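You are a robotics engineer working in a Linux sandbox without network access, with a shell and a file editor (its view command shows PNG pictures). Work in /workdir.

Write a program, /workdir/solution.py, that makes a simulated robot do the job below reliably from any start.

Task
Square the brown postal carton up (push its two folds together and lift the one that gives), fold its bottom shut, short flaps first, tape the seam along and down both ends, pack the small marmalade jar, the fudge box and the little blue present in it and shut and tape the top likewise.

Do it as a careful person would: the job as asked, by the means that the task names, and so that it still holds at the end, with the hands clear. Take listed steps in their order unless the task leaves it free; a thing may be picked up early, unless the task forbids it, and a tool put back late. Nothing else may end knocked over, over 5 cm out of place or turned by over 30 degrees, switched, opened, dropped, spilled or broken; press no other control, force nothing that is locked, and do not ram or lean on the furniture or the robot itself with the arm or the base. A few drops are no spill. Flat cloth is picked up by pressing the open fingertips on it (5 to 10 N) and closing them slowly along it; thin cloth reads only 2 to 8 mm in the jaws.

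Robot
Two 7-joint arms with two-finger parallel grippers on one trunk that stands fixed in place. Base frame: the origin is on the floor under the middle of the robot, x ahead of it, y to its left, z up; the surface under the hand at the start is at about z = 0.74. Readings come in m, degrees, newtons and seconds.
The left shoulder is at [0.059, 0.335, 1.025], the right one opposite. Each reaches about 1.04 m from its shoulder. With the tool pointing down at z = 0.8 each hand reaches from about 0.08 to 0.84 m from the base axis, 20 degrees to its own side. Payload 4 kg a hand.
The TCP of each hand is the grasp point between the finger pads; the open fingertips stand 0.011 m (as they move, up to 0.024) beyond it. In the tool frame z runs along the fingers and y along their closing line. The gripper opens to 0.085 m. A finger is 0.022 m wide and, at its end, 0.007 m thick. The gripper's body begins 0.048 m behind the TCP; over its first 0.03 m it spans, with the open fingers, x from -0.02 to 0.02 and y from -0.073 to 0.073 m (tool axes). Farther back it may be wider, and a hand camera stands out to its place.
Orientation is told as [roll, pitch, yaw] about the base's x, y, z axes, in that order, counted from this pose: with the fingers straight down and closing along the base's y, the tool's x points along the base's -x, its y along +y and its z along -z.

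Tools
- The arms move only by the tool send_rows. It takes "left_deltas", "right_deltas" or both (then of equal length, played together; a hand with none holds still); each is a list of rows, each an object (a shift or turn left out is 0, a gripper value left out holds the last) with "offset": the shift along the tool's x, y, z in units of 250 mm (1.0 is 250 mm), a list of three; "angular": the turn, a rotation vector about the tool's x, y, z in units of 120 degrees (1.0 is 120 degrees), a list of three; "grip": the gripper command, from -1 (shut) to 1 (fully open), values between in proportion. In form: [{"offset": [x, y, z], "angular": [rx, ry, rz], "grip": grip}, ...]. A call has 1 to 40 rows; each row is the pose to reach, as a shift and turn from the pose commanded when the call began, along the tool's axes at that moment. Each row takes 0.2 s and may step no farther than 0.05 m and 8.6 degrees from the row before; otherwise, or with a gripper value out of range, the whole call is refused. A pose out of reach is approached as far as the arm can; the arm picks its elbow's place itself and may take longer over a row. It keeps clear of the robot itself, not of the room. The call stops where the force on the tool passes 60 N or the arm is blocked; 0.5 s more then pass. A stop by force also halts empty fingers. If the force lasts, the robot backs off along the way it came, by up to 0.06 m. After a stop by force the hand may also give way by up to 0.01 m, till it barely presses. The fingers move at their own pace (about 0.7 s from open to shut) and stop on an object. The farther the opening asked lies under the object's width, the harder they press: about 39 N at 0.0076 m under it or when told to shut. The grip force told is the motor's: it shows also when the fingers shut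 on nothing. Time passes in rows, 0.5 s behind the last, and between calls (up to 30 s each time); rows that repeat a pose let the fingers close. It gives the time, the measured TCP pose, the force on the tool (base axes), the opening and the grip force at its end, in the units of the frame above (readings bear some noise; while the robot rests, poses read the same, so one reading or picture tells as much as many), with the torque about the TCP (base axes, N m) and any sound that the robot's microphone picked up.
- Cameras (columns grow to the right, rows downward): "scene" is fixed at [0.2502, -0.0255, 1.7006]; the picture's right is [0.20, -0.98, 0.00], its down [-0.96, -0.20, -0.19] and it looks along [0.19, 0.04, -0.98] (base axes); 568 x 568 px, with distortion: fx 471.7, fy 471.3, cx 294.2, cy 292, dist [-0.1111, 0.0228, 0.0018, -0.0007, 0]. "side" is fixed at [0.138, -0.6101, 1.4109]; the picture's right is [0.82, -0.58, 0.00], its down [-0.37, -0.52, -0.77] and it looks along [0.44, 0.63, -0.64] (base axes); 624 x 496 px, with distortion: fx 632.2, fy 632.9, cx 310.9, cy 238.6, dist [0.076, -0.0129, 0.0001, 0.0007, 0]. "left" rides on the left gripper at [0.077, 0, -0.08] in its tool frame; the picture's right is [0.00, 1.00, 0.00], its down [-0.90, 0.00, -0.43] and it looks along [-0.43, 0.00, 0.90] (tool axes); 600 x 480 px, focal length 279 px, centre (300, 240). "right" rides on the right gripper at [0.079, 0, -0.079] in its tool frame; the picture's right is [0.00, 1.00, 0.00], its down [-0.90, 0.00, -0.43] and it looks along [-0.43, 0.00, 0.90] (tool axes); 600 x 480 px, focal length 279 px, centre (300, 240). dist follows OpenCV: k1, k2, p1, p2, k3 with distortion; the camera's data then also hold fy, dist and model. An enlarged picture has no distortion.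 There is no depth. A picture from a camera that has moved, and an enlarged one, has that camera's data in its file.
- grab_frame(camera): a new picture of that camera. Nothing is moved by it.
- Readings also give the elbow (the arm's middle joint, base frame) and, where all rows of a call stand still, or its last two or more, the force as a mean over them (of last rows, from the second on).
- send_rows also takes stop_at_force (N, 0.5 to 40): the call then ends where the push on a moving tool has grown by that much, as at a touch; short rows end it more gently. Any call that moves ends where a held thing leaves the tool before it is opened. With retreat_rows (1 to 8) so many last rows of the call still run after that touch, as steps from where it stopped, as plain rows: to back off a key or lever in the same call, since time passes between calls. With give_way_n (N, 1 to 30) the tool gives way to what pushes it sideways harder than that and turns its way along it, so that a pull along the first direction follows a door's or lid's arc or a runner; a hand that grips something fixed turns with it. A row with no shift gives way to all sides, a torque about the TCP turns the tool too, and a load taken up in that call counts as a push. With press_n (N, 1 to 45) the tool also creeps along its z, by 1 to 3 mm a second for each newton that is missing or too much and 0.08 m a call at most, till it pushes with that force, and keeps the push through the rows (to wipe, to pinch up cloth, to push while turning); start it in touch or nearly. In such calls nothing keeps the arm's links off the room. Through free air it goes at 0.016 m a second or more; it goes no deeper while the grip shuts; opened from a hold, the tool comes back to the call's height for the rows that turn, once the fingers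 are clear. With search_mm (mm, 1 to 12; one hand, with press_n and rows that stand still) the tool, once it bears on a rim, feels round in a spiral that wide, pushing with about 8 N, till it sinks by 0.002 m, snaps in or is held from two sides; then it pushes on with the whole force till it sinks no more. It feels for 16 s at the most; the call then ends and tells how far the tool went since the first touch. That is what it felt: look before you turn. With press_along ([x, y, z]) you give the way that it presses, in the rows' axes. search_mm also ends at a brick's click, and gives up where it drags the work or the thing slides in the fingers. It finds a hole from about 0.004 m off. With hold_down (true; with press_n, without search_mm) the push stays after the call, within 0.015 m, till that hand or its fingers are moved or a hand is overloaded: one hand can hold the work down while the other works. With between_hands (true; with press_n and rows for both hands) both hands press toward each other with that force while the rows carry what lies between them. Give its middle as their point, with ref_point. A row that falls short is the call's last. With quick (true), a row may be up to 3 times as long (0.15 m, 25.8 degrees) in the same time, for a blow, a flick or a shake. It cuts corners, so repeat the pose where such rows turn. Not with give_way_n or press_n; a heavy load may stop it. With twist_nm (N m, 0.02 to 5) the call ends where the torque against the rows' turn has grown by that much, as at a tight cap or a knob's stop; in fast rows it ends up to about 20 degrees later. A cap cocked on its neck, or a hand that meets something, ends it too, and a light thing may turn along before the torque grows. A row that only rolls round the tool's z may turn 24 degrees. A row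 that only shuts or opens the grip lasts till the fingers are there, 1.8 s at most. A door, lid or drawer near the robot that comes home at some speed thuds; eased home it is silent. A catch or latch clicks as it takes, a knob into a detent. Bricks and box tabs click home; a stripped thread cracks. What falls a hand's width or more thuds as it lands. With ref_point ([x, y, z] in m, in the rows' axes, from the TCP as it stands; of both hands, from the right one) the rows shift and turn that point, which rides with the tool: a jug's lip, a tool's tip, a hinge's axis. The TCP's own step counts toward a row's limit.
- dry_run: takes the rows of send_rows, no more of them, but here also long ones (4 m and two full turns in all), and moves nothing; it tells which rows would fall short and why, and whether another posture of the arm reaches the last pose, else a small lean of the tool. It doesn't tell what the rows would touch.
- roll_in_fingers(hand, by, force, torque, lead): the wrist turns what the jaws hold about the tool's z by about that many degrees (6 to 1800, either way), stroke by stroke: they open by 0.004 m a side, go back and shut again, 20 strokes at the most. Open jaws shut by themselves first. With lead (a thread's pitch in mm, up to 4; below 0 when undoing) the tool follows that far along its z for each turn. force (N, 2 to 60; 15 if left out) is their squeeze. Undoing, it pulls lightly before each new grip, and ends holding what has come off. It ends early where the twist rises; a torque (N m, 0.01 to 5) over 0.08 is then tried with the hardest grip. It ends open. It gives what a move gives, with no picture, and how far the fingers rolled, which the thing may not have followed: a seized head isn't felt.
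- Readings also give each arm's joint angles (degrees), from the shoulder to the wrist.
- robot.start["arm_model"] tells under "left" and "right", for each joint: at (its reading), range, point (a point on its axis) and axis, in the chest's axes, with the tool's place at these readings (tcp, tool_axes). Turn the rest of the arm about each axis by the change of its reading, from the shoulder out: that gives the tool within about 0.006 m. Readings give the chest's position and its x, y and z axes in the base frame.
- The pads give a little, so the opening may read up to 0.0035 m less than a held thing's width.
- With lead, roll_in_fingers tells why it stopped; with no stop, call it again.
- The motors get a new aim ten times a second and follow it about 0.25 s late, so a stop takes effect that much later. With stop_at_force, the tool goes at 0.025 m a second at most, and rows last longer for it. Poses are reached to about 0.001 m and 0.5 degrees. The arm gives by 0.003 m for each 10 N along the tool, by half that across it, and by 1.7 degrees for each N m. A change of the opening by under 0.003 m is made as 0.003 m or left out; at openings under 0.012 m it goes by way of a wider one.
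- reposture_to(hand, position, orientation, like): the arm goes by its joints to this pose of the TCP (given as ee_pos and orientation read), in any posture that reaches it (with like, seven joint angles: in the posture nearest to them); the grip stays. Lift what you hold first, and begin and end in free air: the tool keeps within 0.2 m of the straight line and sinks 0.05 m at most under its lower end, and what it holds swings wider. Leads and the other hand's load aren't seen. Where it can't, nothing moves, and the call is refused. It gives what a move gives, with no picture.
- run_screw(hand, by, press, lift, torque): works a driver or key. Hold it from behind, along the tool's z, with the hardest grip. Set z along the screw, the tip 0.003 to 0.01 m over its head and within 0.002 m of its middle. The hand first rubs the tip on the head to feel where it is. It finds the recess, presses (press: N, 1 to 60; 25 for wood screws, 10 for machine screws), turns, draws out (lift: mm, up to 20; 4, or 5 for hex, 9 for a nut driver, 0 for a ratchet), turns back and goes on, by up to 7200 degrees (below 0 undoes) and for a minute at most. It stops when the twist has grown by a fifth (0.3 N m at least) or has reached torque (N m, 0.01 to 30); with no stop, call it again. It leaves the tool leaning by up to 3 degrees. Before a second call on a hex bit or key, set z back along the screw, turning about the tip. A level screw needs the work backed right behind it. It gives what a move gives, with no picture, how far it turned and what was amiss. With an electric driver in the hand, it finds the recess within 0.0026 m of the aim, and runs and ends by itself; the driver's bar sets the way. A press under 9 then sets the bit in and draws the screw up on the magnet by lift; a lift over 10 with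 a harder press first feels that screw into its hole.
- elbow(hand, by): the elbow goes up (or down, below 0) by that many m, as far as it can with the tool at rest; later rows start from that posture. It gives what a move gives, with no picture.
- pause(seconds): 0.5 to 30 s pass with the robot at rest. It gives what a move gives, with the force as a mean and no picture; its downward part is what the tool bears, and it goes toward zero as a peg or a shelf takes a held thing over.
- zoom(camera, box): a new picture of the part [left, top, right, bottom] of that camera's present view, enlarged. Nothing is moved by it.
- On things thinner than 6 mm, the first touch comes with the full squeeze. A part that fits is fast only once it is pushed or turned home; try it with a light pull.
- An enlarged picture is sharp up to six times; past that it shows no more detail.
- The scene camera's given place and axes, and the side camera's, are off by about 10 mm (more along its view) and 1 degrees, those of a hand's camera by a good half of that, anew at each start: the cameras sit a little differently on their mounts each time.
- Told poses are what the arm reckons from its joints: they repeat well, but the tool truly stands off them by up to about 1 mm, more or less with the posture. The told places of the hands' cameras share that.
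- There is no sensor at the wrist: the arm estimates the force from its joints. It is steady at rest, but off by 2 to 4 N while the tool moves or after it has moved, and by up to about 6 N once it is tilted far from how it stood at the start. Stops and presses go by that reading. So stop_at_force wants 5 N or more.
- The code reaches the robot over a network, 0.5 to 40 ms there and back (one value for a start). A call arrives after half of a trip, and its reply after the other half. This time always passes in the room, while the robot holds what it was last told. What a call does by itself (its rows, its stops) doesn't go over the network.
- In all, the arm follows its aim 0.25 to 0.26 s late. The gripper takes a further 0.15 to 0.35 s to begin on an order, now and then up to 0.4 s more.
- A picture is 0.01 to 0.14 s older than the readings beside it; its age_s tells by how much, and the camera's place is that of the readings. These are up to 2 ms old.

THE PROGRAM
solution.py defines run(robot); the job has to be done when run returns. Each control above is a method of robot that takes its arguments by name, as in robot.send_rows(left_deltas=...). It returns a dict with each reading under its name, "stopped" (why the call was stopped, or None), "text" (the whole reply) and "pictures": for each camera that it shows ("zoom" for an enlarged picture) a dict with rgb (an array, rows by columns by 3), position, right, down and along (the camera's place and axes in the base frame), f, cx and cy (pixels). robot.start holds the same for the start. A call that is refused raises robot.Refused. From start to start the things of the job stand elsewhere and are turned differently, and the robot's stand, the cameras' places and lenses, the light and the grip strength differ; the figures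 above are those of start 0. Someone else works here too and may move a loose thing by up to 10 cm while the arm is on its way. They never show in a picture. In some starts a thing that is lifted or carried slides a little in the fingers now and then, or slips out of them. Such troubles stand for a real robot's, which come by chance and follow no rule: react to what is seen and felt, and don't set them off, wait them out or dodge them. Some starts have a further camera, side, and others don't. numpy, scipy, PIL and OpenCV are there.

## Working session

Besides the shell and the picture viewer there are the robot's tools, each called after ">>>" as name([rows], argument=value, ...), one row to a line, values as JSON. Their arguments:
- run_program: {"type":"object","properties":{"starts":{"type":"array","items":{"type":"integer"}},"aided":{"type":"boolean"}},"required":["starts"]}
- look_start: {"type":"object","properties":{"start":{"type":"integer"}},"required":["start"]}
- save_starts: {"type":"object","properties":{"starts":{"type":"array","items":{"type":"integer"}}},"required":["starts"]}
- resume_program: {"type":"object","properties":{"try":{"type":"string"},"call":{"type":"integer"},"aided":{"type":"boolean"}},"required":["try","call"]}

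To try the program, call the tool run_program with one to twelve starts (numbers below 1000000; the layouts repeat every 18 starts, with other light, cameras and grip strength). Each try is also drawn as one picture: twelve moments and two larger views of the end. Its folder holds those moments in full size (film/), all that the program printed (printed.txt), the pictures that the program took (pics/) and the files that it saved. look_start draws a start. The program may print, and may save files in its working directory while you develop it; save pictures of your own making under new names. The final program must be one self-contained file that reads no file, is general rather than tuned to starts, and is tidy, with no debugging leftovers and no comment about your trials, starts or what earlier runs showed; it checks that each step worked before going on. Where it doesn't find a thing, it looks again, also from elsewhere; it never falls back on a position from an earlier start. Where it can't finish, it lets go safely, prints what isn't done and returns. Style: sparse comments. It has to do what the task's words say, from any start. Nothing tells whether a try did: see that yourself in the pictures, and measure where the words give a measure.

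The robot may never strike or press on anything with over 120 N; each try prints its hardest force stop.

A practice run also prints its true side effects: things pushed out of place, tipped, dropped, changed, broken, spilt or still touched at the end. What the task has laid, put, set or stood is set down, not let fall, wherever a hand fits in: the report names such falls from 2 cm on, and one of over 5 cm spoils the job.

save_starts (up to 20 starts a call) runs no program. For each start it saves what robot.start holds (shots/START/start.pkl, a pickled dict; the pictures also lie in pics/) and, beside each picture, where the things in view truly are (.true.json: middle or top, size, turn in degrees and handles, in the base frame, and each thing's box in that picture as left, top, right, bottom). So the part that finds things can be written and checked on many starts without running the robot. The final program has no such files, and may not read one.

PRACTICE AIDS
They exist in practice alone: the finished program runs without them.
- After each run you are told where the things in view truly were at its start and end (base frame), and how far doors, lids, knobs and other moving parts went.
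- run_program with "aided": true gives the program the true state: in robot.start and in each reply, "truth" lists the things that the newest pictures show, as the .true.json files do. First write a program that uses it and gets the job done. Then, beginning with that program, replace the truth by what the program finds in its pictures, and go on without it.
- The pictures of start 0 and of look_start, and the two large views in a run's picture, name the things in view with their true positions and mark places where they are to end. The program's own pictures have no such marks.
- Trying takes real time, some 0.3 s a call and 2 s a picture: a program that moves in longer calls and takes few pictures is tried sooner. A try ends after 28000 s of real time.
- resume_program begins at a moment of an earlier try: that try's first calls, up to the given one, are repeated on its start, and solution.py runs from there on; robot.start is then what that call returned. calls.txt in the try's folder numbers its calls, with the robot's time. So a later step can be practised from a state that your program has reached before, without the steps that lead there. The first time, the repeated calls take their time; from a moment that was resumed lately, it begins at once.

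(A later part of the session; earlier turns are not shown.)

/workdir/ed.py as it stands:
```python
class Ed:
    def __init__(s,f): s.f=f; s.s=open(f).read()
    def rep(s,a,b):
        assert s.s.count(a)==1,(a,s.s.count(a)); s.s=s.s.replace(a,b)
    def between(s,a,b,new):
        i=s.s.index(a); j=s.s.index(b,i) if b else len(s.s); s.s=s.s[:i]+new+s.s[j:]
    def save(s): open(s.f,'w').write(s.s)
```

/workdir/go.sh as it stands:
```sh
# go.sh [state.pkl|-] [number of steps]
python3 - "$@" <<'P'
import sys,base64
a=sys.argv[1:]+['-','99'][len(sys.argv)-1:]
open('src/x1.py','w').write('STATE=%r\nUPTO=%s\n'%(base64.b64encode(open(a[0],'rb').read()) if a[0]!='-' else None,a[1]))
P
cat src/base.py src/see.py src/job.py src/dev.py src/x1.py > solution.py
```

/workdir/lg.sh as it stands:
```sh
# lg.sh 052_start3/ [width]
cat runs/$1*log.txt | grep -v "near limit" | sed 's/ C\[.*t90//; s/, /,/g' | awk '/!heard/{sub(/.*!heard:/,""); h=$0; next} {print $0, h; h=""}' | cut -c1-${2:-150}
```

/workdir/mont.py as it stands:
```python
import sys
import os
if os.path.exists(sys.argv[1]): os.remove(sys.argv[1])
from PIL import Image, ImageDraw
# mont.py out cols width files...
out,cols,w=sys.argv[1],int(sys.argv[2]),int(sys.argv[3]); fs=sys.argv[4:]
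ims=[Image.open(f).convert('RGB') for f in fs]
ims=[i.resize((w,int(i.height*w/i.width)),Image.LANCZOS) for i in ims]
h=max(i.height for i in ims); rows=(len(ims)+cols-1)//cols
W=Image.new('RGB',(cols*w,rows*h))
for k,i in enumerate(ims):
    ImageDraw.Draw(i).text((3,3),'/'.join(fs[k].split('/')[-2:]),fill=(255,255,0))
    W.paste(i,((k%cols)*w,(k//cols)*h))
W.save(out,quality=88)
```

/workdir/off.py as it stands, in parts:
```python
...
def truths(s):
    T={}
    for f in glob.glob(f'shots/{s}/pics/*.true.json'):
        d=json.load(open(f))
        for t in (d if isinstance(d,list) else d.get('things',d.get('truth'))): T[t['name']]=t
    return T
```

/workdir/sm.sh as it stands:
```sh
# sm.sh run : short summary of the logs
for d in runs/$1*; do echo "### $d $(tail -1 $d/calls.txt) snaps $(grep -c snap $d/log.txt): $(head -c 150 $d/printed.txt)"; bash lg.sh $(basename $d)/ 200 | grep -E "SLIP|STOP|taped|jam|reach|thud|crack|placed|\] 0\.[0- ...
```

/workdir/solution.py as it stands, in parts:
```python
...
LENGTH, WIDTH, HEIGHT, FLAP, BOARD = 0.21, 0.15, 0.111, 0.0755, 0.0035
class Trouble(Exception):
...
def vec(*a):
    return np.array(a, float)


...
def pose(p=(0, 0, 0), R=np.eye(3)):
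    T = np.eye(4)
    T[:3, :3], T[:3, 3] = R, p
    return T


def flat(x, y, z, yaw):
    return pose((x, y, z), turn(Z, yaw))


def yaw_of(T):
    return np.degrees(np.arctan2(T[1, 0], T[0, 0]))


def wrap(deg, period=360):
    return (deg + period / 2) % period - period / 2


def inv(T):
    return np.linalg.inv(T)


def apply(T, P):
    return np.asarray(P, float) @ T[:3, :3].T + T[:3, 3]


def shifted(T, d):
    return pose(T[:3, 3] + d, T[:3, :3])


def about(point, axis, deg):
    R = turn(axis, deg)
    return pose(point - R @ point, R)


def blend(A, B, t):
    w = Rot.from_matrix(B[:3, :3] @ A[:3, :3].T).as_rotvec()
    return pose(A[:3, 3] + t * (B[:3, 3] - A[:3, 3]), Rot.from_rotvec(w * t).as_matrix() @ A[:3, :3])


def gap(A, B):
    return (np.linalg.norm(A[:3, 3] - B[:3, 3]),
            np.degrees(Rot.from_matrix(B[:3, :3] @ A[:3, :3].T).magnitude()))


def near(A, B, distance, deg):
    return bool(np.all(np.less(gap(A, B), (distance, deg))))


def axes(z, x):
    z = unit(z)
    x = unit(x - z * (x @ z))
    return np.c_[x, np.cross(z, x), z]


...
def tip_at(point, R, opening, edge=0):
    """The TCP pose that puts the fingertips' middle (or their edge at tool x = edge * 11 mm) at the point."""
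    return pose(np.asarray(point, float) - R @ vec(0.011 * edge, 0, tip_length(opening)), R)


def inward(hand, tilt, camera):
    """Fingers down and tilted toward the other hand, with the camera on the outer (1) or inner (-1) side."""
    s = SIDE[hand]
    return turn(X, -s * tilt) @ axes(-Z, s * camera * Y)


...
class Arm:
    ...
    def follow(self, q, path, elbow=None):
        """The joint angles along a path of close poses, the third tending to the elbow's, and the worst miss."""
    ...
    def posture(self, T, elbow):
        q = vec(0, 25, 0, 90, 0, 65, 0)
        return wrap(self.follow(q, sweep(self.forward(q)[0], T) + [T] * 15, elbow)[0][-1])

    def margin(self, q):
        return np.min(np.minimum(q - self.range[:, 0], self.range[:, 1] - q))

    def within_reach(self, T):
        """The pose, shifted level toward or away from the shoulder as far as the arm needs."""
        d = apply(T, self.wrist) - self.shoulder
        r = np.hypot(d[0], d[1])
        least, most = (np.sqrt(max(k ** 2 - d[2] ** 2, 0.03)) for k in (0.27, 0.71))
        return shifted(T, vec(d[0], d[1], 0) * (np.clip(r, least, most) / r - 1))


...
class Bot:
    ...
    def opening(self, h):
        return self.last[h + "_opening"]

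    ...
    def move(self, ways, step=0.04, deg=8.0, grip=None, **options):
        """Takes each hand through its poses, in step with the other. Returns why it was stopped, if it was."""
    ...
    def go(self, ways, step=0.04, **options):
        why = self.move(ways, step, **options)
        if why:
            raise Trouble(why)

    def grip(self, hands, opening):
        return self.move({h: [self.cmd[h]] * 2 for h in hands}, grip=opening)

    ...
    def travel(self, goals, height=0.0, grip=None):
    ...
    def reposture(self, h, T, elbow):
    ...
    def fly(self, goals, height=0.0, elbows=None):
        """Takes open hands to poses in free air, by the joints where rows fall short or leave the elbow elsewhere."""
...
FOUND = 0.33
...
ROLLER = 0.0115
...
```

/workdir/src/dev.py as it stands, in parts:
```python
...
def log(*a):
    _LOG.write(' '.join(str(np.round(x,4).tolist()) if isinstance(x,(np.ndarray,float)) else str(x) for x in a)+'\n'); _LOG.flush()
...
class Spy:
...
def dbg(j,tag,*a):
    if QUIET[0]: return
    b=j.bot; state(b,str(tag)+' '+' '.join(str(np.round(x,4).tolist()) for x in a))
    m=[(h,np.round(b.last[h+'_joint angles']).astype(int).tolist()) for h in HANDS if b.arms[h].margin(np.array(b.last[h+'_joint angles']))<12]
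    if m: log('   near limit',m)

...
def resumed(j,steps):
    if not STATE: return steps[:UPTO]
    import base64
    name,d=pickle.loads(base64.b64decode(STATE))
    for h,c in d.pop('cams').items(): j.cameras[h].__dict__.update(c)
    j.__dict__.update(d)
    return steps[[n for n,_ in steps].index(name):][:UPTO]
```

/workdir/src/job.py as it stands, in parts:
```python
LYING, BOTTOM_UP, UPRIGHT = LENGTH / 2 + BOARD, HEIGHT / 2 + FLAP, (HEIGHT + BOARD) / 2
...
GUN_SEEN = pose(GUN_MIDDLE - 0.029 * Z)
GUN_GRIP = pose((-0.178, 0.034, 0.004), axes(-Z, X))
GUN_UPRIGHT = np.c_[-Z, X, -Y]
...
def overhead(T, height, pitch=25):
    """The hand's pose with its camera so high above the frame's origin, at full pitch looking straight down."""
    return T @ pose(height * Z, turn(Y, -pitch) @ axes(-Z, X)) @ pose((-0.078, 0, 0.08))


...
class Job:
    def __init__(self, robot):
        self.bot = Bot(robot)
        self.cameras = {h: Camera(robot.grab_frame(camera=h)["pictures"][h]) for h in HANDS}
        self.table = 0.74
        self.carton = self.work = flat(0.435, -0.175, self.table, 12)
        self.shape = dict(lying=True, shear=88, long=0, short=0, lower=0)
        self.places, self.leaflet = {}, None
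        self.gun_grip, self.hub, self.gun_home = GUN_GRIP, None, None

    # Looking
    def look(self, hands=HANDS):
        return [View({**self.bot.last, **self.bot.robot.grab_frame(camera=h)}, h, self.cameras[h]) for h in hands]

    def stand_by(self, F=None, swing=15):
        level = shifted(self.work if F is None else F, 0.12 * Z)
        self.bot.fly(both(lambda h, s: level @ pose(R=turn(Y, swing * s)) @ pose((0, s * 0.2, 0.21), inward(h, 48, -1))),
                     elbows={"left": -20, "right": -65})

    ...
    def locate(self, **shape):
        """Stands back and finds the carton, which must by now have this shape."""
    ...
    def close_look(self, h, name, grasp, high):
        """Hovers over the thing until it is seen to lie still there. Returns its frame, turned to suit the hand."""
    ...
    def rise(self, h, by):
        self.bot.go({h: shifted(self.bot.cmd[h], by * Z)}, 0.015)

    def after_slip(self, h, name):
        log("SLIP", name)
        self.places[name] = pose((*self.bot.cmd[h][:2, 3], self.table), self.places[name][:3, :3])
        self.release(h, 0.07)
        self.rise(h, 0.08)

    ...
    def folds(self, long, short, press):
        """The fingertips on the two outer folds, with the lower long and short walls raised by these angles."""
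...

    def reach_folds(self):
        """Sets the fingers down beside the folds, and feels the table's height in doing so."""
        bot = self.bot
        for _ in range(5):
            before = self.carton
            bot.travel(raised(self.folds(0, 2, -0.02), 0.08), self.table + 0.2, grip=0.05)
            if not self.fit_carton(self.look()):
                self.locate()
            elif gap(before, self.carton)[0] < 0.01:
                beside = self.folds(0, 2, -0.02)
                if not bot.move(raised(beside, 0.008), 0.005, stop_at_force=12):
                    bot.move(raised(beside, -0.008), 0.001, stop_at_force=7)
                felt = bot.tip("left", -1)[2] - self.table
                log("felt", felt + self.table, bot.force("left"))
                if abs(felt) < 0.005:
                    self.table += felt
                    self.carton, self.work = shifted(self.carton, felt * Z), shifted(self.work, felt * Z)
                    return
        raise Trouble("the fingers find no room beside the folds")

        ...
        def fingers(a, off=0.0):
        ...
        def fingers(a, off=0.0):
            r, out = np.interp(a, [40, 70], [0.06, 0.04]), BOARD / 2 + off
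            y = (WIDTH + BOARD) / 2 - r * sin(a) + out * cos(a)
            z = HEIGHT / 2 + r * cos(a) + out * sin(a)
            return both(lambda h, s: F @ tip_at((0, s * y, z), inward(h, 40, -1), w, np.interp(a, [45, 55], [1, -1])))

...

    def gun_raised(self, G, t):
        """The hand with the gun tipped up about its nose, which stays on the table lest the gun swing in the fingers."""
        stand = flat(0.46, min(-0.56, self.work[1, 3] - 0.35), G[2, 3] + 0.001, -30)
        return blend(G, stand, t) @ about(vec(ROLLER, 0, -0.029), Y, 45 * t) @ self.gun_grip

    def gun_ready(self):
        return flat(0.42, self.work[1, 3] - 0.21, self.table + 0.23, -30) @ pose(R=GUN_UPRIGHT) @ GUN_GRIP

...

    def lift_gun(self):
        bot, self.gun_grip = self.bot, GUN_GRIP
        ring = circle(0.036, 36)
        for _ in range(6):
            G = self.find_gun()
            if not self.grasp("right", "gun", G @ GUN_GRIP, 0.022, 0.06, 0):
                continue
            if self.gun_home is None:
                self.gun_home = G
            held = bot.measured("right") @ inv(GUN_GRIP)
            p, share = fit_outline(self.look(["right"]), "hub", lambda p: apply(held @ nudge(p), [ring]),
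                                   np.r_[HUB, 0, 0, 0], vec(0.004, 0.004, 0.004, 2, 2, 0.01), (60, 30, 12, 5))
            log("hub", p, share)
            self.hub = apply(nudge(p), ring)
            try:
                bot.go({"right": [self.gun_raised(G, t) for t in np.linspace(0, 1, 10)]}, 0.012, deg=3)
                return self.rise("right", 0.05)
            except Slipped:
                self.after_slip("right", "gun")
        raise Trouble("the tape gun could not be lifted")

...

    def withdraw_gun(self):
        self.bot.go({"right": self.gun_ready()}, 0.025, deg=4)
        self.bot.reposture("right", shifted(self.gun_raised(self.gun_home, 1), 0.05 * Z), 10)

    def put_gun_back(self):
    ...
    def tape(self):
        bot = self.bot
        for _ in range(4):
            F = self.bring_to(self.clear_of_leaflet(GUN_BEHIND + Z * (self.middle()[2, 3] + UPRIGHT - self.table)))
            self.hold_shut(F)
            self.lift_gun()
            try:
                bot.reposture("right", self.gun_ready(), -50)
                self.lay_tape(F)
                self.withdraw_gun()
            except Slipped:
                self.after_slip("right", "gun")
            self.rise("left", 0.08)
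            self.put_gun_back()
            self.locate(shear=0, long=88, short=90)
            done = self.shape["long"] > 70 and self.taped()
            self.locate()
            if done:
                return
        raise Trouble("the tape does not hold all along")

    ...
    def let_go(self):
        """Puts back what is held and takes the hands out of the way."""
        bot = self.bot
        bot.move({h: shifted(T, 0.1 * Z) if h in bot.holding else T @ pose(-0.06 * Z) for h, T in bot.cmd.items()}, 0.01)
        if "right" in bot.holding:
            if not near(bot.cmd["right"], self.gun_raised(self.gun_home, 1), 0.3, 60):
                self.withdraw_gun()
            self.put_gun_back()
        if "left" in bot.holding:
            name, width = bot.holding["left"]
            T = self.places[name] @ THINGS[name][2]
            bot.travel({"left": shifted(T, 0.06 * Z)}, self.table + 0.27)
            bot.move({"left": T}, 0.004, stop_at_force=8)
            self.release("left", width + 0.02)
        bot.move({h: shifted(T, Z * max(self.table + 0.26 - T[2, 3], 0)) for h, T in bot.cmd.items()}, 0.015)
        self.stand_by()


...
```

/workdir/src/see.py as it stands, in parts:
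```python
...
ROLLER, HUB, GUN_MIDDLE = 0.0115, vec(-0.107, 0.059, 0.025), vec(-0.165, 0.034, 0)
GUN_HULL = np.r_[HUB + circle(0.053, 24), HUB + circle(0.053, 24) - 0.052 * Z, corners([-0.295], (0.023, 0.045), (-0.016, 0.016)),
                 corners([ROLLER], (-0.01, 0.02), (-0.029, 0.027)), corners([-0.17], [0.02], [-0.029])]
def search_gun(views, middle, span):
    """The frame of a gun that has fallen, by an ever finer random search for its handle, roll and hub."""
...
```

```bash
cd /workdir && python3 - <<'P'
from ed import Ed
e=Ed('src/job.py')
e.rep('''        self.gun_grip, self.hub, self.gun_home = GUN_GRIP, None, None
''','''        self.fallen = set()
        self.gun_grip, self.hub, self.gun_home = GUN_GRIP, None, None
''')
e.rep('''        log("SLIP", name)
''','''        log("SLIP", name)
        self.fallen.add(name)
''')
e.rep('''    def reach_folds(self):
        """Sets the fingers down beside the folds, and feels the table's height in doing so."""
        bot = self.bot
        for _ in range(5):
            before = self.carton
''','''    def slide_flat(self, goal):
        bot, press = self.bot, tip_at(BOARD * Z, inward("left", 0, -1), 0.07)
        bot.travel({"left": shifted(self.carton @ press, 0.03 * Z)}, self.table + 0.2, grip=0.07)
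        bot.move({"left": self.carton @ press}, 0.002, stop_at_force=8)
        bot.go({"left": goal @ inv(self.carton) @ shifted(bot.cmd["left"], -0.002 * Z)}, 0.005, deg=3)
        self.rise("left", 0.1)
        self.carton = goal
        self.locate()

    def reach_folds(self):
        """Sets the fingers down beside the folds, and feels the table's height in doing so."""
        bot = self.bot
        for _ in range(8):
            if not all(near(bot.arms[h].within_reach(T), T, 0.001, 1) for h, T in self.folds(0, 2, -0.02).items()):
                self.slide_flat(blend(self.carton, self.work, 0.5))
                continue
            before = self.carton
''')
e.between('''    def gun_raised(self''','''    def lift_gun(self)''','''    def gun_tipped(self, F, pitch):
        return F @ about(vec(ROLLER, 0, -0.029), Y, pitch) @ self.gun_grip

    def gun_raised(self, G, t):
        """The hand with the gun tipped up about its nose, which stays on the table lest the gun swing in the fingers."""
        return self.gun_tipped(blend(G, flat(0.46, -0.56, self.table + 0.03, -30), t), 45 * t)

    def gun_swing(self):
        """The hand's way on from there, until the gun hangs upright beside the carton's top."""
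        keys = ((-0.56, -30, 45), (-0.56, -60, 50), (-0.56, -90, 60), (-0.54, -110, 75), (-0.52, -120, 90))
        ready = flat(0.42, self.work[1, 3] - 0.21, self.middle()[2, 3] + UPRIGHT + 0.045, -30) @ pose(R=GUN_UPRIGHT)
        return [self.gun_tipped(flat(0.46, y, self.table + 0.06, yaw), pitch) for y, yaw, pitch in keys] + [ready @ self.gun_grip]

    def fallen_gun(self):
        bot, middle = self.bot, self.places["gun"][:3, 3]
        for elsewhere in ((0.55, -0.4), (0.45, -0.6), (0.45, -0.2), (0.5, -0.5), (0.5, -0.5)):
            views, at = [], np.clip(middle[:2], (0.45, -0.65), (0.62, -0.2))
            for shift, yaw in (((-0.03, 0), 0), ((0.08, -0.12), 20), ((0.04, 0.08), -20)):
                bot.fly({"right": bot.arms["right"].within_reach(overhead(flat(*at + shift, self.table, yaw), 0.42, 15))})
                views += self.look(["right"])
            G, score = search_gun(views, vec(*at, self.table), 0.3)
            fell(self, G, score)
            seen = apply(G, GUN_MIDDLE)
            if score > 0.5 and np.linalg.norm((seen - middle)[:2]) < 0.12:
                return G
            middle = seen if score > FOUND else vec(*elsewhere, 0)
        raise Trouble("the fallen tape gun was not found")

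    def drag_gun(self, way):
        """Takes the handle as it lies and leads the gun through these frames, resting on the table."""
        bot, arm, G = self.bot, self.bot.arms["right"], way[0]
        along, point = G[:3, 0], np.maximum(apply(G, GUN_MIDDLE - 0.06 * X), (0, -1, self.table + 0.032))
        way = [shifted(T, Z * (self.table + 0.002 - apply(T, GUN_HULL)[:, 2].min())) for T in way]
        down = along * along[2] - Z
        paths = [[T @ inv(G) @ pose(point, axes(down, s * along)) for T in way] for s in (1, -1)]
        path = max(paths, key=lambda path: arm.margin(arm.follow(arm.posture(path[0], -20), path)[0]))
        bot.fly({"right": path[0] @ pose(-0.09 * Z)}, self.table + 0.3)
        if not bot.move({"right": path[0]}, 0.005, stop_at_force=12):
            bot.grip(["right"], 0)
            dbg(self, "drag", bot.opening("right"))
            if bot.opening("right") > 0.015:
                with suppress(OutOfReach):
                    bot.move({"right": path}, 0.005, deg=3, stop_at_force=25)
                self.places["gun"] = bot.cmd["right"] @ inv(path[0]) @ G @ GUN_SEEN
                dbg(self, "dragged", bot.opening("right"))
            bot.grip(["right"], 0.052)
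        with suppress(OutOfReach):
            bot.go({"right": bot.cmd["right"] @ pose(-0.07 * Z)}, 0.008)
        self.rise("right", 0.12)

    def recover_gun(self):
        """Draws a fallen gun to a free spot, and there turns and rolls it, a little at a time, until it lies hub up."""
        spot = vec(np.clip((self.gun_home @ GUN_SEEN)[0, 3] + 0.05, 0.44, 0.53), -0.58, 0)
        self.stand_by()
        for _ in range(12):
            G = self.fallen_gun()
            middle, up = apply(G, GUN_MIDDLE), G[2, 2]
            shift = (spot - middle) * (1, 1, 0)
            if up > 0.85 and abs(yaw_of(G)) < 50 and np.all(abs(shift) < (0.15, 0.09, 1)):
                self.places["gun"] = flat(*middle[:2], self.table, yaw_of(G))
                return self.fallen.remove("gun")
            # It is rolled about this frame's x, which is first turned to where the wrist has room.
            roll = axes(Z, np.cross(Z, G[:3, 1] if up < -0.6 else -G[:3, 2]))
            yaw, t = wrap(-yaw_of(G) if up > 0.85 else -45 - yaw_of(roll)), np.linspace(0, 1, 12)
            if np.linalg.norm(shift) > 0.07:
                pitch = np.degrees(np.arcsin(G[2, 0])) * (G[2, 0] < -0.3)
                self.drag_gun([shifted(about(middle, np.cross(Z, G[:3, 0]), k * pitch) @ G, shift * (k * k, k * (2 - k), 0)) for k in t])
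            elif abs(yaw) > 30:
                self.drag_gun([about(middle, Z, k * np.clip(yaw, -100, 100)) @ G for k in t])
            else:
                self.drag_gun([about(middle, roll[:, 0], k * (75 if up < -0.6 else 45)) @ G for k in t])
        raise Trouble("the fallen tape gun could not be laid straight")

    def find_gun(self):
        if "gun" in self.fallen:
            self.recover_gun()
        return self.close_look("right", "gun", inv(GUN_SEEN) @ GUN_GRIP, self.table + 0.3) @ inv(GUN_SEEN)

''')
e.rep('''                bot.go({"right": [self.gun_raised(G, t) for t in np.linspace(0, 1, 10)]}, 0.012, deg=3)
                return self.rise("right", 0.05)
''','''                return bot.go({"right": [self.gun_raised(G, t) for t in np.linspace(0, 1, 10)]}, 0.012, deg=3)
''')
e.rep('''    def withdraw_gun(self):
        self.bot.go({"right": self.gun_ready()}, 0.025, deg=4)
        self.bot.reposture("right", shifted(self.gun_raised(self.gun_home, 1), 0.05 * Z), 10)
''','''    def withdraw_gun(self):
        way, at = self.gun_swing()[::-1], self.bot.cmd["right"]
        self.bot.go({"right": way[np.argmin([gap(at, T) @ vec(1, 0.005) for T in way]):]}, 0.02, deg=4)
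''')
e.rep('''                bot.reposture("right", self.gun_ready(), -50)
''','''                bot.go({"right": self.gun_swing()}, 0.02, deg=4)
                bot.reposture("right", bot.cmd["right"], -50)
''')
e.rep('''            if not near(bot.cmd["right"], self.gun_raised(self.gun_home, 1), 0.3, 60):
                self.withdraw_gun()
''','''            self.withdraw_gun()
''')
e.save()
open('src/dev.py','a').write('''def fell(j,G,score):
    t=[v for T in j.bot.robot.truths[-3:] for k,v in T.items() if 'gun' in k]; s=''
    if t: t=t[0]; s='true yaw %d tilt %d handle err %s'%(t['yaw'],t['tilt'],((apply(G,(-.2355,.034,0))-t['handles'][0])*1000).round())
    log('  #%d fallen'%j.bot.robot.n,apply(G,GUN_MIDDLE).round(3),'yaw %.0f tilt %.0f gy_z %.1f score %.2f'%(yaw_of(G),np.degrees(np.arccos(G[2,2])),G[2,1],score),s)
''')
P
cat > src/x2.py <<'P'

def run(robot):
    j=Job(Spy(robot)); resumed(j,[(n,0) for n in ("tape the bottom","tape the top")]); b=j.bot
    j.gun_home=flat(.496,-.626,j.table,1)@inv(GUN_SEEN); j.fallen.add('gun'); j.places['gun']=flat(.5,-.6,j.table,0)
    t=np.linspace(0,1,12)
    G=j.fallen_gun(); m=apply(G,GUN_MIDDLE)
    j.drag_gun([shifted(about(m,Z,k*50)@G,k*vec(.54-m[0],-.56-m[1],0)) for k in t])
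    G=j.fallen_gun(); m=apply(G,GUN_MIDDLE)
    j.drag_gun([about(m,np.cross(Z,G[:3,2]),k*50)@G for k in t])
    log('hub down now',b.robot.n)
    try: j.put_gun_back()
    except Trouble as e: log(e)
P
sh go.sh runs/055_start5/state54.pkl; cat src/x2.py >> solution.py; tail -1 runs/056_start5/calls.txt
```

```text
82 200.6 s grab_frame
```

>>> resume_program(try="056_start5", call=82, aided=true)

```text
start 5: the program crashed; ended at 234 s after 18 calls; force stops 0; side effects: none; picture: runs/057_start5/film.png
truly, at the start (base frame, m): brown postal carton middle [0.517, -0.19, 0.742], turned -88.0 degrees; small marmalade jar middle [0.444, 0.112, 0.772], turned 111.0 degrees; brown postal carton inside top [0.468, -0.192, 0.818], turned -88.0 degrees; fudge box middle [0.518, 0.141, 0.76], turned 114.0 degrees; little blue present middle [0.592, 0.17, 0.762], turned 109.0 degrees; brown postal carton left wall middle [0.516, -0.16, 0.748], turned to 2.0 degrees (shut 90.0, open 0.0); brown postal carton back wall middle [0.524, -0.34, 0.751], turned to 178.0 degrees (shut 90.0, open 0.0); brown postal carton front bottom flap middle [0.424, -0.194, 0.742], turned to 0.0 degrees (shut 90.0, open 0.0); brown postal carton left bottom flap middle [0.426, -0.163, 0.748], turned to 0.0 degrees (shut 90.0, open 0.0); brown postal carton back bottom flap middle [0.43, -0.344, 0.751], turned to 0.0 degrees (shut 90.0, open 0.0); brown postal carton left top flap middle [0.606, -0.156, 0.748], turned to 0.0 degrees (shut 90.0, open 0.0); brown postal carton front top flap middle [0.611, -0.186, 0.742], turned to 0.0 degrees (shut 90.0, open 0.0); brown postal carton back top flap middle [0.617, -0.336, 0.751], turned to 0.0 degrees (shut 90.0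, open 0.0); red present tray middle [0.518, 0.141, 0.746], turned 111.0 degrees; carton leaflet middle [0.86, -0.27, 0.873], turned -90.0 degrees; red tape gun middle [0.52, -0.61, 0.769], turned 0.0 degrees
truly, at the end (base frame, m): brown postal carton middle [0.421, -0.101, 0.871], turned -168.0 degrees; small marmalade jar middle [0.444, 0.112, 0.772], turned 111.0 degrees; fudge box middle [0.518, 0.141, 0.76], turned 114.0 degrees; little blue present middle [0.592, 0.17, 0.762], turned 109.0 degrees; red tape gun middle [0.524, -0.541, 0.789], turned 132.0 degrees; brown postal carton front bottom flap middle [0.427, -0.13, 0.951], turned to 51.2 degrees (shut 90.0, open 0.0); brown postal carton left bottom flap middle [0.504, -0.161, 0.925], turned to 87.2 degrees (shut 90.0, open 0.0); brown postal carton right bottom flap middle [0.37, -0.19, 0.925], turned to 87.3 degrees (shut 90.0, open 0.0); brown postal carton back bottom flap middle [0.446, -0.222, 0.951], turned to 52.3 degrees (shut 90.0, open 0.0); brown postal carton left wall middle [0.541, -0.154, 0.871], turned to 89.7 degrees (shut 90.0, open 0.0); brown postal carton front top flap middle [0.421, -0.101, 0.778], turned to 0.6 degrees (shut 90.0, open 0.0); brown postal carton right wall middle [0.332, -0.198, 0.871], turned to 89.7 degrees (shut 90.0, open 0.0); brown postal carton back wall middle [0.453, -0.251, 0.871], turned to 90.3 degrees (shut 90.0, open 0.0); red present tray middle [0.518, 0.141, 0.746], turned 111.0 degrees; brown postal carton left top flap middle [0.541, -0.154, 0.782], turned to 0.0 degrees (shut 90.0, open 0.0); brown postal carton right top flap middle [0.332, -0.198, 0.782], turned to 0.0 degrees (shut 90.0, open 0.0)
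truly, parts that move: brown postal carton left wall turns from 90 (shut) to 0 (open) degrees: 2 at the start, 2 to 89.7 on the way, 89.7 at the end; brown postal carton back wall turns from 90 (shut) to 0 (open) degrees: 178 at the start, 90.3 to 178 on the way, 90.3 at the end; brown postal carton front bottom flap turns from 90 (shut) to 0 (open) degrees: 0 at the start, 0 to 51.2 on the way, 51.2 at the end; brown postal carton left bottom flap turns from 90 (shut) to 0 (open) degrees: 0 at the start, 0 to 87.2 on the way, 87.2 at the end; brown postal carton back bottom flap turns from 90 (shut) to 0 (open) degrees: 0 at the start, 0 to 52.3 on the way, 52.3 at the end; brown postal carton left top flap turns from 90 (shut) to 0 (open) degrees: 0 at the start, 0 to 0 on the way, 0 at the end; brown postal carton front top flap turns from 90 (shut) to 0 (open) degrees: 0 at the start, 0 to 0.6 on the way, 0.6 at the end; brown postal carton back top flap turns from 90 (shut) to 0 (open) degrees: 0 at the start, 0 to 1.3 on the way, 1.3 at the end
Traceback (most recent call last):
  File "solution.py", line 1411, in run
    j.drag_gun([shifted(about(m,Z,k*50)@G,k*vec(.54-m[0],-.56-m[1],0)) for k in t])
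    ~~~~~~~~~~^^^^^^^^^^^^^^^^^^^^^^^^^^^^^^^^^^^^^^^^^^^^^^^^^^^^^^^^^^^^^^^^^^^^^
  File "solution.py", line 1026, in drag_gun
    self.rise("right", 0.12)
    ~~~~~~~~~^^^^^^^^^^^^^^^
  File "solution.py", line 794, in rise
    self.bot.go({h: shifted(self.bot.cmd[h], by * Z)}, 0.015)
    ~~~~~~~~~~~^^^^^^^^^^^^^^^^^^^^^^^^^^^^^^^^^^^^^^^^^^^^^^
  File "solution.py", line 283, in go
    why = self.move(ways, step, **options)
  File "solution.py", line 270, in move
    raise OutOfReach("a pose is out of reach: " + short)
<run_path>.OutOfReach: a pose is out of reach: row 1 (row 1: joint 6 at its end (1 is at the shoulder); short by 0.006 m and 0.0 degrees)
```

```bash
cd /workdir; bash lg.sh 057_start5/ 170
```

```text
  #8 fallen [0.499,-0.668,0.796] yaw 82 tilt 91 gy_z -0.9 score 0.75 true yaw 82 tilt 90 handle err [-1.  3. -1.] 
#11 drag 0.0339 bbf=52 fbf=51 lbf=87 rbf=87 FL[0,-1,-3] FR[-1,1,0] 
#12 dragged 0.0336 bbf=52 fbf=51 lbf=87 rbf=87 FL[0,-1,-3] FR[0,0,0] 
   #15  !right hand out of reach,approached as far as the arm can:row 6 (row 6: joint 6 at its end (1 is at the shoulder); short by 0.015 m and 0.0 degrees) 
   #16  !right hand out of reach,approached as far as the arm can:row 1 (row 1: joint 6 at its end (1 is at the shoulder); short by 0.008 m and 0.0 degrees) 
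   #17  !right hand out of reach,approached as far as the arm can:row 1 (row 1: joint 6 at its end (1 is at the shoulder); short by 0.008 m and 0.0 degrees) 
   #18  !right hand out of reach,approached as far as the arm can:row 1 (row 1: joint 6 at its end (1 is at the shoulder); short by 0.006 m and 0.0 degrees) 
```

```bash
cd /workdir && python3 - <<'P'
from ed import Ed
e=Ed('src/job.py')
e.rep('''            bot.go({"right": bot.cmd["right"] @ pose(-0.07 * Z)}, 0.008)
        self.rise("right", 0.12)
''','''            T = bot.cmd["right"] @ pose(-0.07 * Z)
            bot.go({"right": [T, pose(T[:3, 3] + 0.1 * Z, axes(-Z, T[:3, 0]))]}, 0.008)
''')
e.rep('''        self.bot.go({h: shifted(self.bot.cmd[h], by * Z)}, 0.015)
''','''        with suppress(OutOfReach):
            self.bot.go({h: shifted(self.bot.cmd[h], by * Z)}, 0.015)
''')
e.save()
P
sh go.sh runs/055_start5/state54.pkl; cat src/x2.py >> solution.py
```

```text
(no output)
```

>>> resume_program(try="056_start5", call=82, aided=true)

```text
start 5: the program ran to its end; ended at 507 s after 123 calls; force stops 0; side effects: none; picture: runs/058_start5/film.png
truly, at the start (base frame, m): brown postal carton middle [0.517, -0.19, 0.742], turned -88.0 degrees; small marmalade jar middle [0.444, 0.112, 0.772], turned 111.0 degrees; brown postal carton inside top [0.468, -0.192, 0.818], turned -88.0 degrees; fudge box middle [0.518, 0.141, 0.76], turned 114.0 degrees; little blue present middle [0.592, 0.17, 0.762], turned 109.0 degrees; brown postal carton left wall middle [0.516, -0.16, 0.748], turned to 2.0 degrees (shut 90.0, open 0.0); brown postal carton back wall middle [0.524, -0.34, 0.751], turned to 178.0 degrees (shut 90.0, open 0.0); brown postal carton front bottom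 flap middle [0.424, -0.194, 0.742], turned to 0.0 degrees (shut 90.0, open 0.0); brown postal carton left bottom flap middle [0.426, -0.163, 0.748], turned to 0.0 degrees (shut 90.0, open 0.0); brown postal carton back bottom flap middle [0.43, -0.344, 0.751], turned to 0.0 degrees (shut 90.0, open 0.0); brown postal carton left top flap middle [0.606, -0.156, 0.748], turned to 0.0 degrees (shut 90.0, open 0.0); brown postal carton front top flap middle [0.611, -0.186, 0.742], turned to 0.0 degrees (shut 90.0, open 0.0); brown postal carton back top flap middle [0.617, -0.336, 0.751], turned to 0.0 degrees (shut 90.0, open 0.0); red present tray middle [0.518, 0.141, 0.746], turned 111.0 degrees; carton leaflet middle [0.86, -0.27, 0.873], turned -90.0 degrees; red tape gun middle [0.52, -0.61, 0.769], turned 0.0 degrees
truly, at the end (base frame, m): brown postal carton middle [0.421, -0.101, 0.871], turned -168.0 degrees; small marmalade jar middle [0.444, 0.112, 0.772], turned 111.0 degrees; fudge box middle [0.518, 0.141, 0.76], turned 114.0 degrees; little blue present middle [0.592, 0.17, 0.762], turned 109.0 degrees; red tape gun middle [0.516, -0.609, 0.769], turned 1.0 degrees; brown postal carton front bottom flap middle [0.427, -0.13, 0.951], turned to 51.2 degrees (shut 90.0, open 0.0); brown postal carton left bottom flap middle [0.504, -0.161, 0.925], turned to 87.2 degrees (shut 90.0, open 0.0); brown postal carton right bottom flap middle [0.37, -0.19, 0.925], turned to 87.3 degrees (shut 90.0, open 0.0); brown postal carton back bottom flap middle [0.446, -0.222, 0.951], turned to 52.3 degrees (shut 90.0, open 0.0); brown postal carton left wall middle [0.541, -0.154, 0.871], turned to 89.7 degrees (shut 90.0, open 0.0); brown postal carton front top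 flap middle [0.421, -0.101, 0.778], turned to 0.6 degrees (shut 90.0, open 0.0); brown postal carton right wall middle [0.332, -0.198, 0.871], turned to 89.7 degrees (shut 90.0, open 0.0); brown postal carton back wall middle [0.453, -0.251, 0.871], turned to 90.3 degrees (shut 90.0, open 0.0); red present tray middle [0.518, 0.141, 0.746], turned 111.0 degrees; brown postal carton left top flap middle [0.541, -0.154, 0.782], turned to 0.0 degrees (shut 90.0, open 0.0); brown postal carton right top flap middle [0.332, -0.198, 0.782], turned to 0.0 degrees (shut 90.0, open 0.0)
truly, parts that move: brown postal carton left wall turns from 90 (shut) to 0 (open) degrees: 2 at the start, 2 to 89.7 on the way, 89.7 at the end; brown postal carton back wall turns from 90 (shut) to 0 (open) degrees: 178 at the start, 90.3 to 178 on the way, 90.3 at the end; brown postal carton front bottom flap turns from 90 (shut) to 0 (open) degrees: 0 at the start, 0 to 51.2 on the way, 51.2 at the end; brown postal carton left bottom flap turns from 90 (shut) to 0 (open) degrees: 0 at the start, 0 to 87.2 on the way, 87.2 at the end; brown postal carton back bottom flap turns from 90 (shut) to 0 (open) degrees: 0 at the start, 0 to 52.3 on the way, 52.3 at the end; brown postal carton left top flap turns from 90 (shut) to 0 (open) degrees: 0 at the start, 0 to 0 on the way, 0 at the end; brown postal carton front top flap turns from 90 (shut) to 0 (open) degrees: 0 at the start, 0 to 0.6 on the way, 0.6 at the end; brown postal carton back top flap turns from 90 (shut) to 0 (open) degrees: 0 at the start, 0 to 1.3 on the way, 1.3 at the end
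```

```bash
cd /workdir && bash lg.sh 058_start5/ 170 | sed 's/ [lrfb][tb]f=[-0-9]*//g; s/,approached as far as the arm can//'
```

```text
  #8 fallen [0.499,-0.668,0.796] yaw 83 tilt 90 gy_z -0.9 score 0.75 true yaw 82 tilt 90 handle err [-0.  2. -1.] 
#11 drag 0.0339 FL[0,-1,-2] FR[0,1,0] 
#12 dragged 0.0336 FL[0,-2,-2] FR[-1,0,0] 
  #20 fallen [0.539,-0.559,0.796] yaw 133 tilt 90 gy_z -0.9 score 0.78 true yaw 133 tilt 90 handle err [-2.  2. -1.] 
#23 drag 0.0336 FL[0,-1,-2] FR[1,0,0] 
#24 dragged 0.0336 FL[-1,-1,-2] FR[0,2,-1] 
hub down now 26 
  #34 fallen [0.528,-0.596,0.774] yaw 157 tilt 172 gy_z -0.0 score 0.54 true yaw 156 tilt 176 handle err [ 0. -0.  3.] 
#37 drag 0.0221 FL[0,-1,-3] FR[-1,0,0] g[-80,-16,18] 
#39 dragged 0.0221 FL[0,-1,-3] FR[0,1,0] g[-80,-17,17] 
  #47 fallen [0.535,-0.594,0.769] yaw -104 tilt 173 gy_z -0.1 score 0.52 true yaw -104 tilt 174 handle err [2. 1. 1.] 
#50 drag 0.0221 FL[0,-2,-4] FR[1,1,0] g[81,16,15] 
#51 dragged 0.0221 FL[0,-2,-4] FR[-2,1,1] g[81,18,14] 
  #59 fallen [0.532,-0.59,0.766] yaw -45 tilt 173 gy_z 0.1 score 0.52 true yaw -45 tilt 176 handle err [-2.  3. -0.] 
#62 drag 0.0221 FL[1,-2,-4] FR[0,2,1] g[86,18,13] 
#63 dragged 0.0221 FL[2,-2,-4] FR[-1,1,1] g[86,17,10] 
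  #71 fallen [0.503,-0.591,0.796] yaw -57 tilt 90 gy_z -0.9 score 0.82 true yaw -58 tilt 90 handle err [ 3. -5. -1.] 
#74 drag 0.0336 FL[1,-1,-2] FR[0,2,1] 
#75 dragged 0.0336 FL[1,-2,-2] FR[0,2,-3] 
  #83 fallen [0.452,-0.587,0.773] yaw -76 tilt 5 gy_z -0.1 score 1.13 true yaw -76 tilt 0 handle err [1. 0. 2.] 
#86 drag 0.0221 FL[0,-1,-3] FR[-1,2,0] g[82,-16,6] 
#87 dragged 0.0221 FL[0,-1,-3] FR[-2,1,1] g[82,-17,5] 
  #95 fallen [0.53,-0.579,0.769] yaw -75 tilt 4 gy_z -0.0 score 1.13 true yaw -76 tilt 0 handle err [ 0.  0. -5.] 
#98 drag 0.0221 FL[-2,-1,-4] FR[0,1,2] g[83,-16,10] 
#99 dragged 0.0221 FL[-2,-1,-4] FR[0,0,2] g[83,-17,9] 
  #107 fallen [0.531,-0.577,0.769] yaw 1 tilt 1 gy_z 0.0 score 1.09 true yaw 0 tilt 0 handle err [ 2.  1. -1.] 
  #109 spot gun [0.53,-0.578] 1 score 0.79 ease 70 err [-0.1  0.5] 1 
  #111 spot gun [0.53,-0.578] 1 score 0.80 ease 70 err [-0.1  0.5] 1 
  #114 spot gun [0.531,-0.58] 1 score 0.48 ease 0 err [ 0.9 -1.5] 1 
#115 grasp 0.0221 43.6 FL[-1,-2,-3] FR[0,0,1] g[36,-16,4] 
hub [-0.1059,0.0575,0.0248,0.1555,1.2028,0.0] 1.0 
slid [0.0009,0.0004,0.0021,-1.5038,4.0168,-0.6544] 0.9846 
  #123 spot gun [0.494,-0.626] 2 score 0.81 ease 70 err [0.7 0.4] 1 
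```

```bash
cd /workdir; grep -h -A1 "^slid" runs/05[45]*/log.txt | grep -v "near limit" | sed 's/^#.* g\[/   g[/' | grep -v "^--" | tr '\n' ' ' | sed 's/slid/\n/g' | awk '{print $1,$3,$5,$7,$8,$9,$10}' | tr '\n' ';' | cut -c1-2500; echo; python3 - <<'P'
from tg import *
for run,ns in (('055_start5',[4,7]),('055_start8',[4,7]),('055_start6',[4,7])):
    V=views(run,ns); print(run,[os for os in [search_gun(V,vec(.45,y,.74),.3)[1] for y in (0,.2)]])
P
for r in 055_start1 055_start6 055_start8 054_start2 054_start3 054_start7; do n=$(grep "== fold the top" runs/$r/log.txt | sed 's/.*#\([0-9]*\).*/\1/'); ls runs/$r/g$((n+2))_left.png; done > v/list; python3 mont.py v/a.jpg 3 500 $(cat v/list)
```

```text
      ;[-0.0021, 0.0015, 1.562, 0.6984 #84 !heard:rip ;[0.0005, -0.0019, -0.5937, 0.9836 #102 !heard:rip ;[0.0004, -0.0004, 0.0363, 1.0 #116 spot gun;[-0.0023, 0.0015, 1.6362, 0.8125 #263 !heard:rip ;[0.0007, -0.0015, 0.0698, 0.918 #281 !heard:rip ;[0.0001, -0.0006, 0.2214, 1.0 #295 spot gun;[0.0003, -0.001, -1.3008, 0.7941 #83 !heard:rip ;[0.0002, -0.0005, 0.4644, 0.9412 #102 !heard:rip ;[0.0001, 0.0015, 0.2438, 0.8219 #116 spot gun;[-0.0003, -0.0014, -1.0834, 0.913 #262 !heard:rip ;[0.0004, -0.0004, 0.4063, 0.8986 #279 !heard:rip ;[0.0023, 0.0007, -1.3046, 0.8333 #73 !heard:rip ;[0.0003, 0.0005, 1.6612, 1.0 #88 !heard:rip ;[0.0018, -0.0002, -2.6073, 0.9683 #102 spot gun;[0.0003, 0.0008, 0.6289, 1.0 #239 !heard:rip ;[-0.0, 0.0002, 1.3326, 1.0 g[36, -19, 3];[0.0006, -0.0002, -1.3532, 0.9672 #266 spot gun;[0.0087, 0.0001, 15.2683, 0.377 #74 !heard:rip ;[-0.0005, -0.0014, 0.6614, 1.0 #88 !heard:rip ;[0.0007, 0.0009, -2.1073, 0.9516 #102 spot gun;[-0.0001, -0.0014, -1.0218, 0.9194 #237 !heard:rip ;[0.0004, -0.0005, 0.0343, 0.9831 #251 !heard:rip ;[0.0002, 0.0013, -0.6615, 0.9365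 #265 spot gun;[-0.0003, 0.0023, 1.5153, 0.5942 #72 !heard:rip ;[0.0005, -0.0002, 1.1519, 0.9531 #84 !heard:rip ;[-0.0001, 0.0, 2.2987, 0.9516 #98 spot gun;[-0.0004, 0.0024, 3.9655, 0.6 #232 !heard:rip ;[0.0005, -0.0006, -1.2733, 0.9365 #244 !heard:rip ;[-0.0007, -0.0007, 0.8382, 0.9524 #258 spot gun;[-0.0015, 0.0002, 0.059, 0.8254 #74 !heard:rip ;[0.0013, -0.0004, 0.0732, 1.0 #89 !heard:rip ;[0.0012, 0.0004, -0.2003, 0.9524 #104 spot gun;[-0.0016, 0.0003, 0.2083, 0.8281 #239 !heard:rip ;[0.0011, -0.0, 0.7178, 1.0 #253 !heard:rip ;[0.0004, 0.0002, 0.1015, 0.9844 #267 spot gun;[0.0036, -0.0002, 10.2006, 0.3582 #72 !heard:rip ;[-0.0008, 0.0024, -3.0055, 0.9841 #83 !heard:rip ;[0.0004, 0.0028, 3.0374, 0.9062 #97 spot gun;[-0.0016, -0.0008, -0.3952, 0.9048 #243 !heard:rip ;[-0.0003, -0.0006, -0.6353, 0.9839 g[35, -18, 4];[0.0008, 0.0014, 2.3276, 0.9692 #268 spot gun;

055_start5 [np.float32(0.8207575), np.float32(0.8188492)]
055_start8 [np.float32(0.7138105), np.float32(0.7098477)]Traceback (most recent call last):
  File "<stdin>", line 3, in <module>
  File "/workdir/tg.py", line 6, in views
    f=glob.glob(f'runs/{run}/g{n:03d}_*.pkl')[0]; d,h=load(f)
      ~~~~~~~~~~~~~~~~~~~~~~~~~~~~~~~~~~~~~~~^^^
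IndexError: list index out of range
```

View /workdir/v/a.jpg

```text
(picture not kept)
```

```bash
cd /workdir; python3 - <<'P'
from tg import *
rows=[]
for run,ns in (('055_start1',[67,73,101]),('055_start8',[65,71,96]),('055_start5',[225,231,97])):
    V=views(run,ns)
    rows.append(np.hstack([cv2.resize(np.clip(v.rgb,0,255)[...,::-1].astype(np.uint8),(360,288)) for v in V]+[cv2.resize(np.dstack([(255*v.maps['hub']*(.5+.5*v.clear)).astype(np.uint8)]*3),(360,288)) for v in V[:2]]))
cv2.imwrite('v/a.jpg',np.vstack(rows))
P
```

```text
Traceback (most recent call last):
  File "<stdin>", line 4, in <module>
  File "/workdir/tg.py", line 6, in views
    f=glob.glob(f'runs/{run}/g{n:03d}_*.pkl')[0]; d,h=load(f)
      ~~~~~~~~~~~~~~~~~~~~~~~~~~~~~~~~~~~~~~~^^^
IndexError: list index out of range
```

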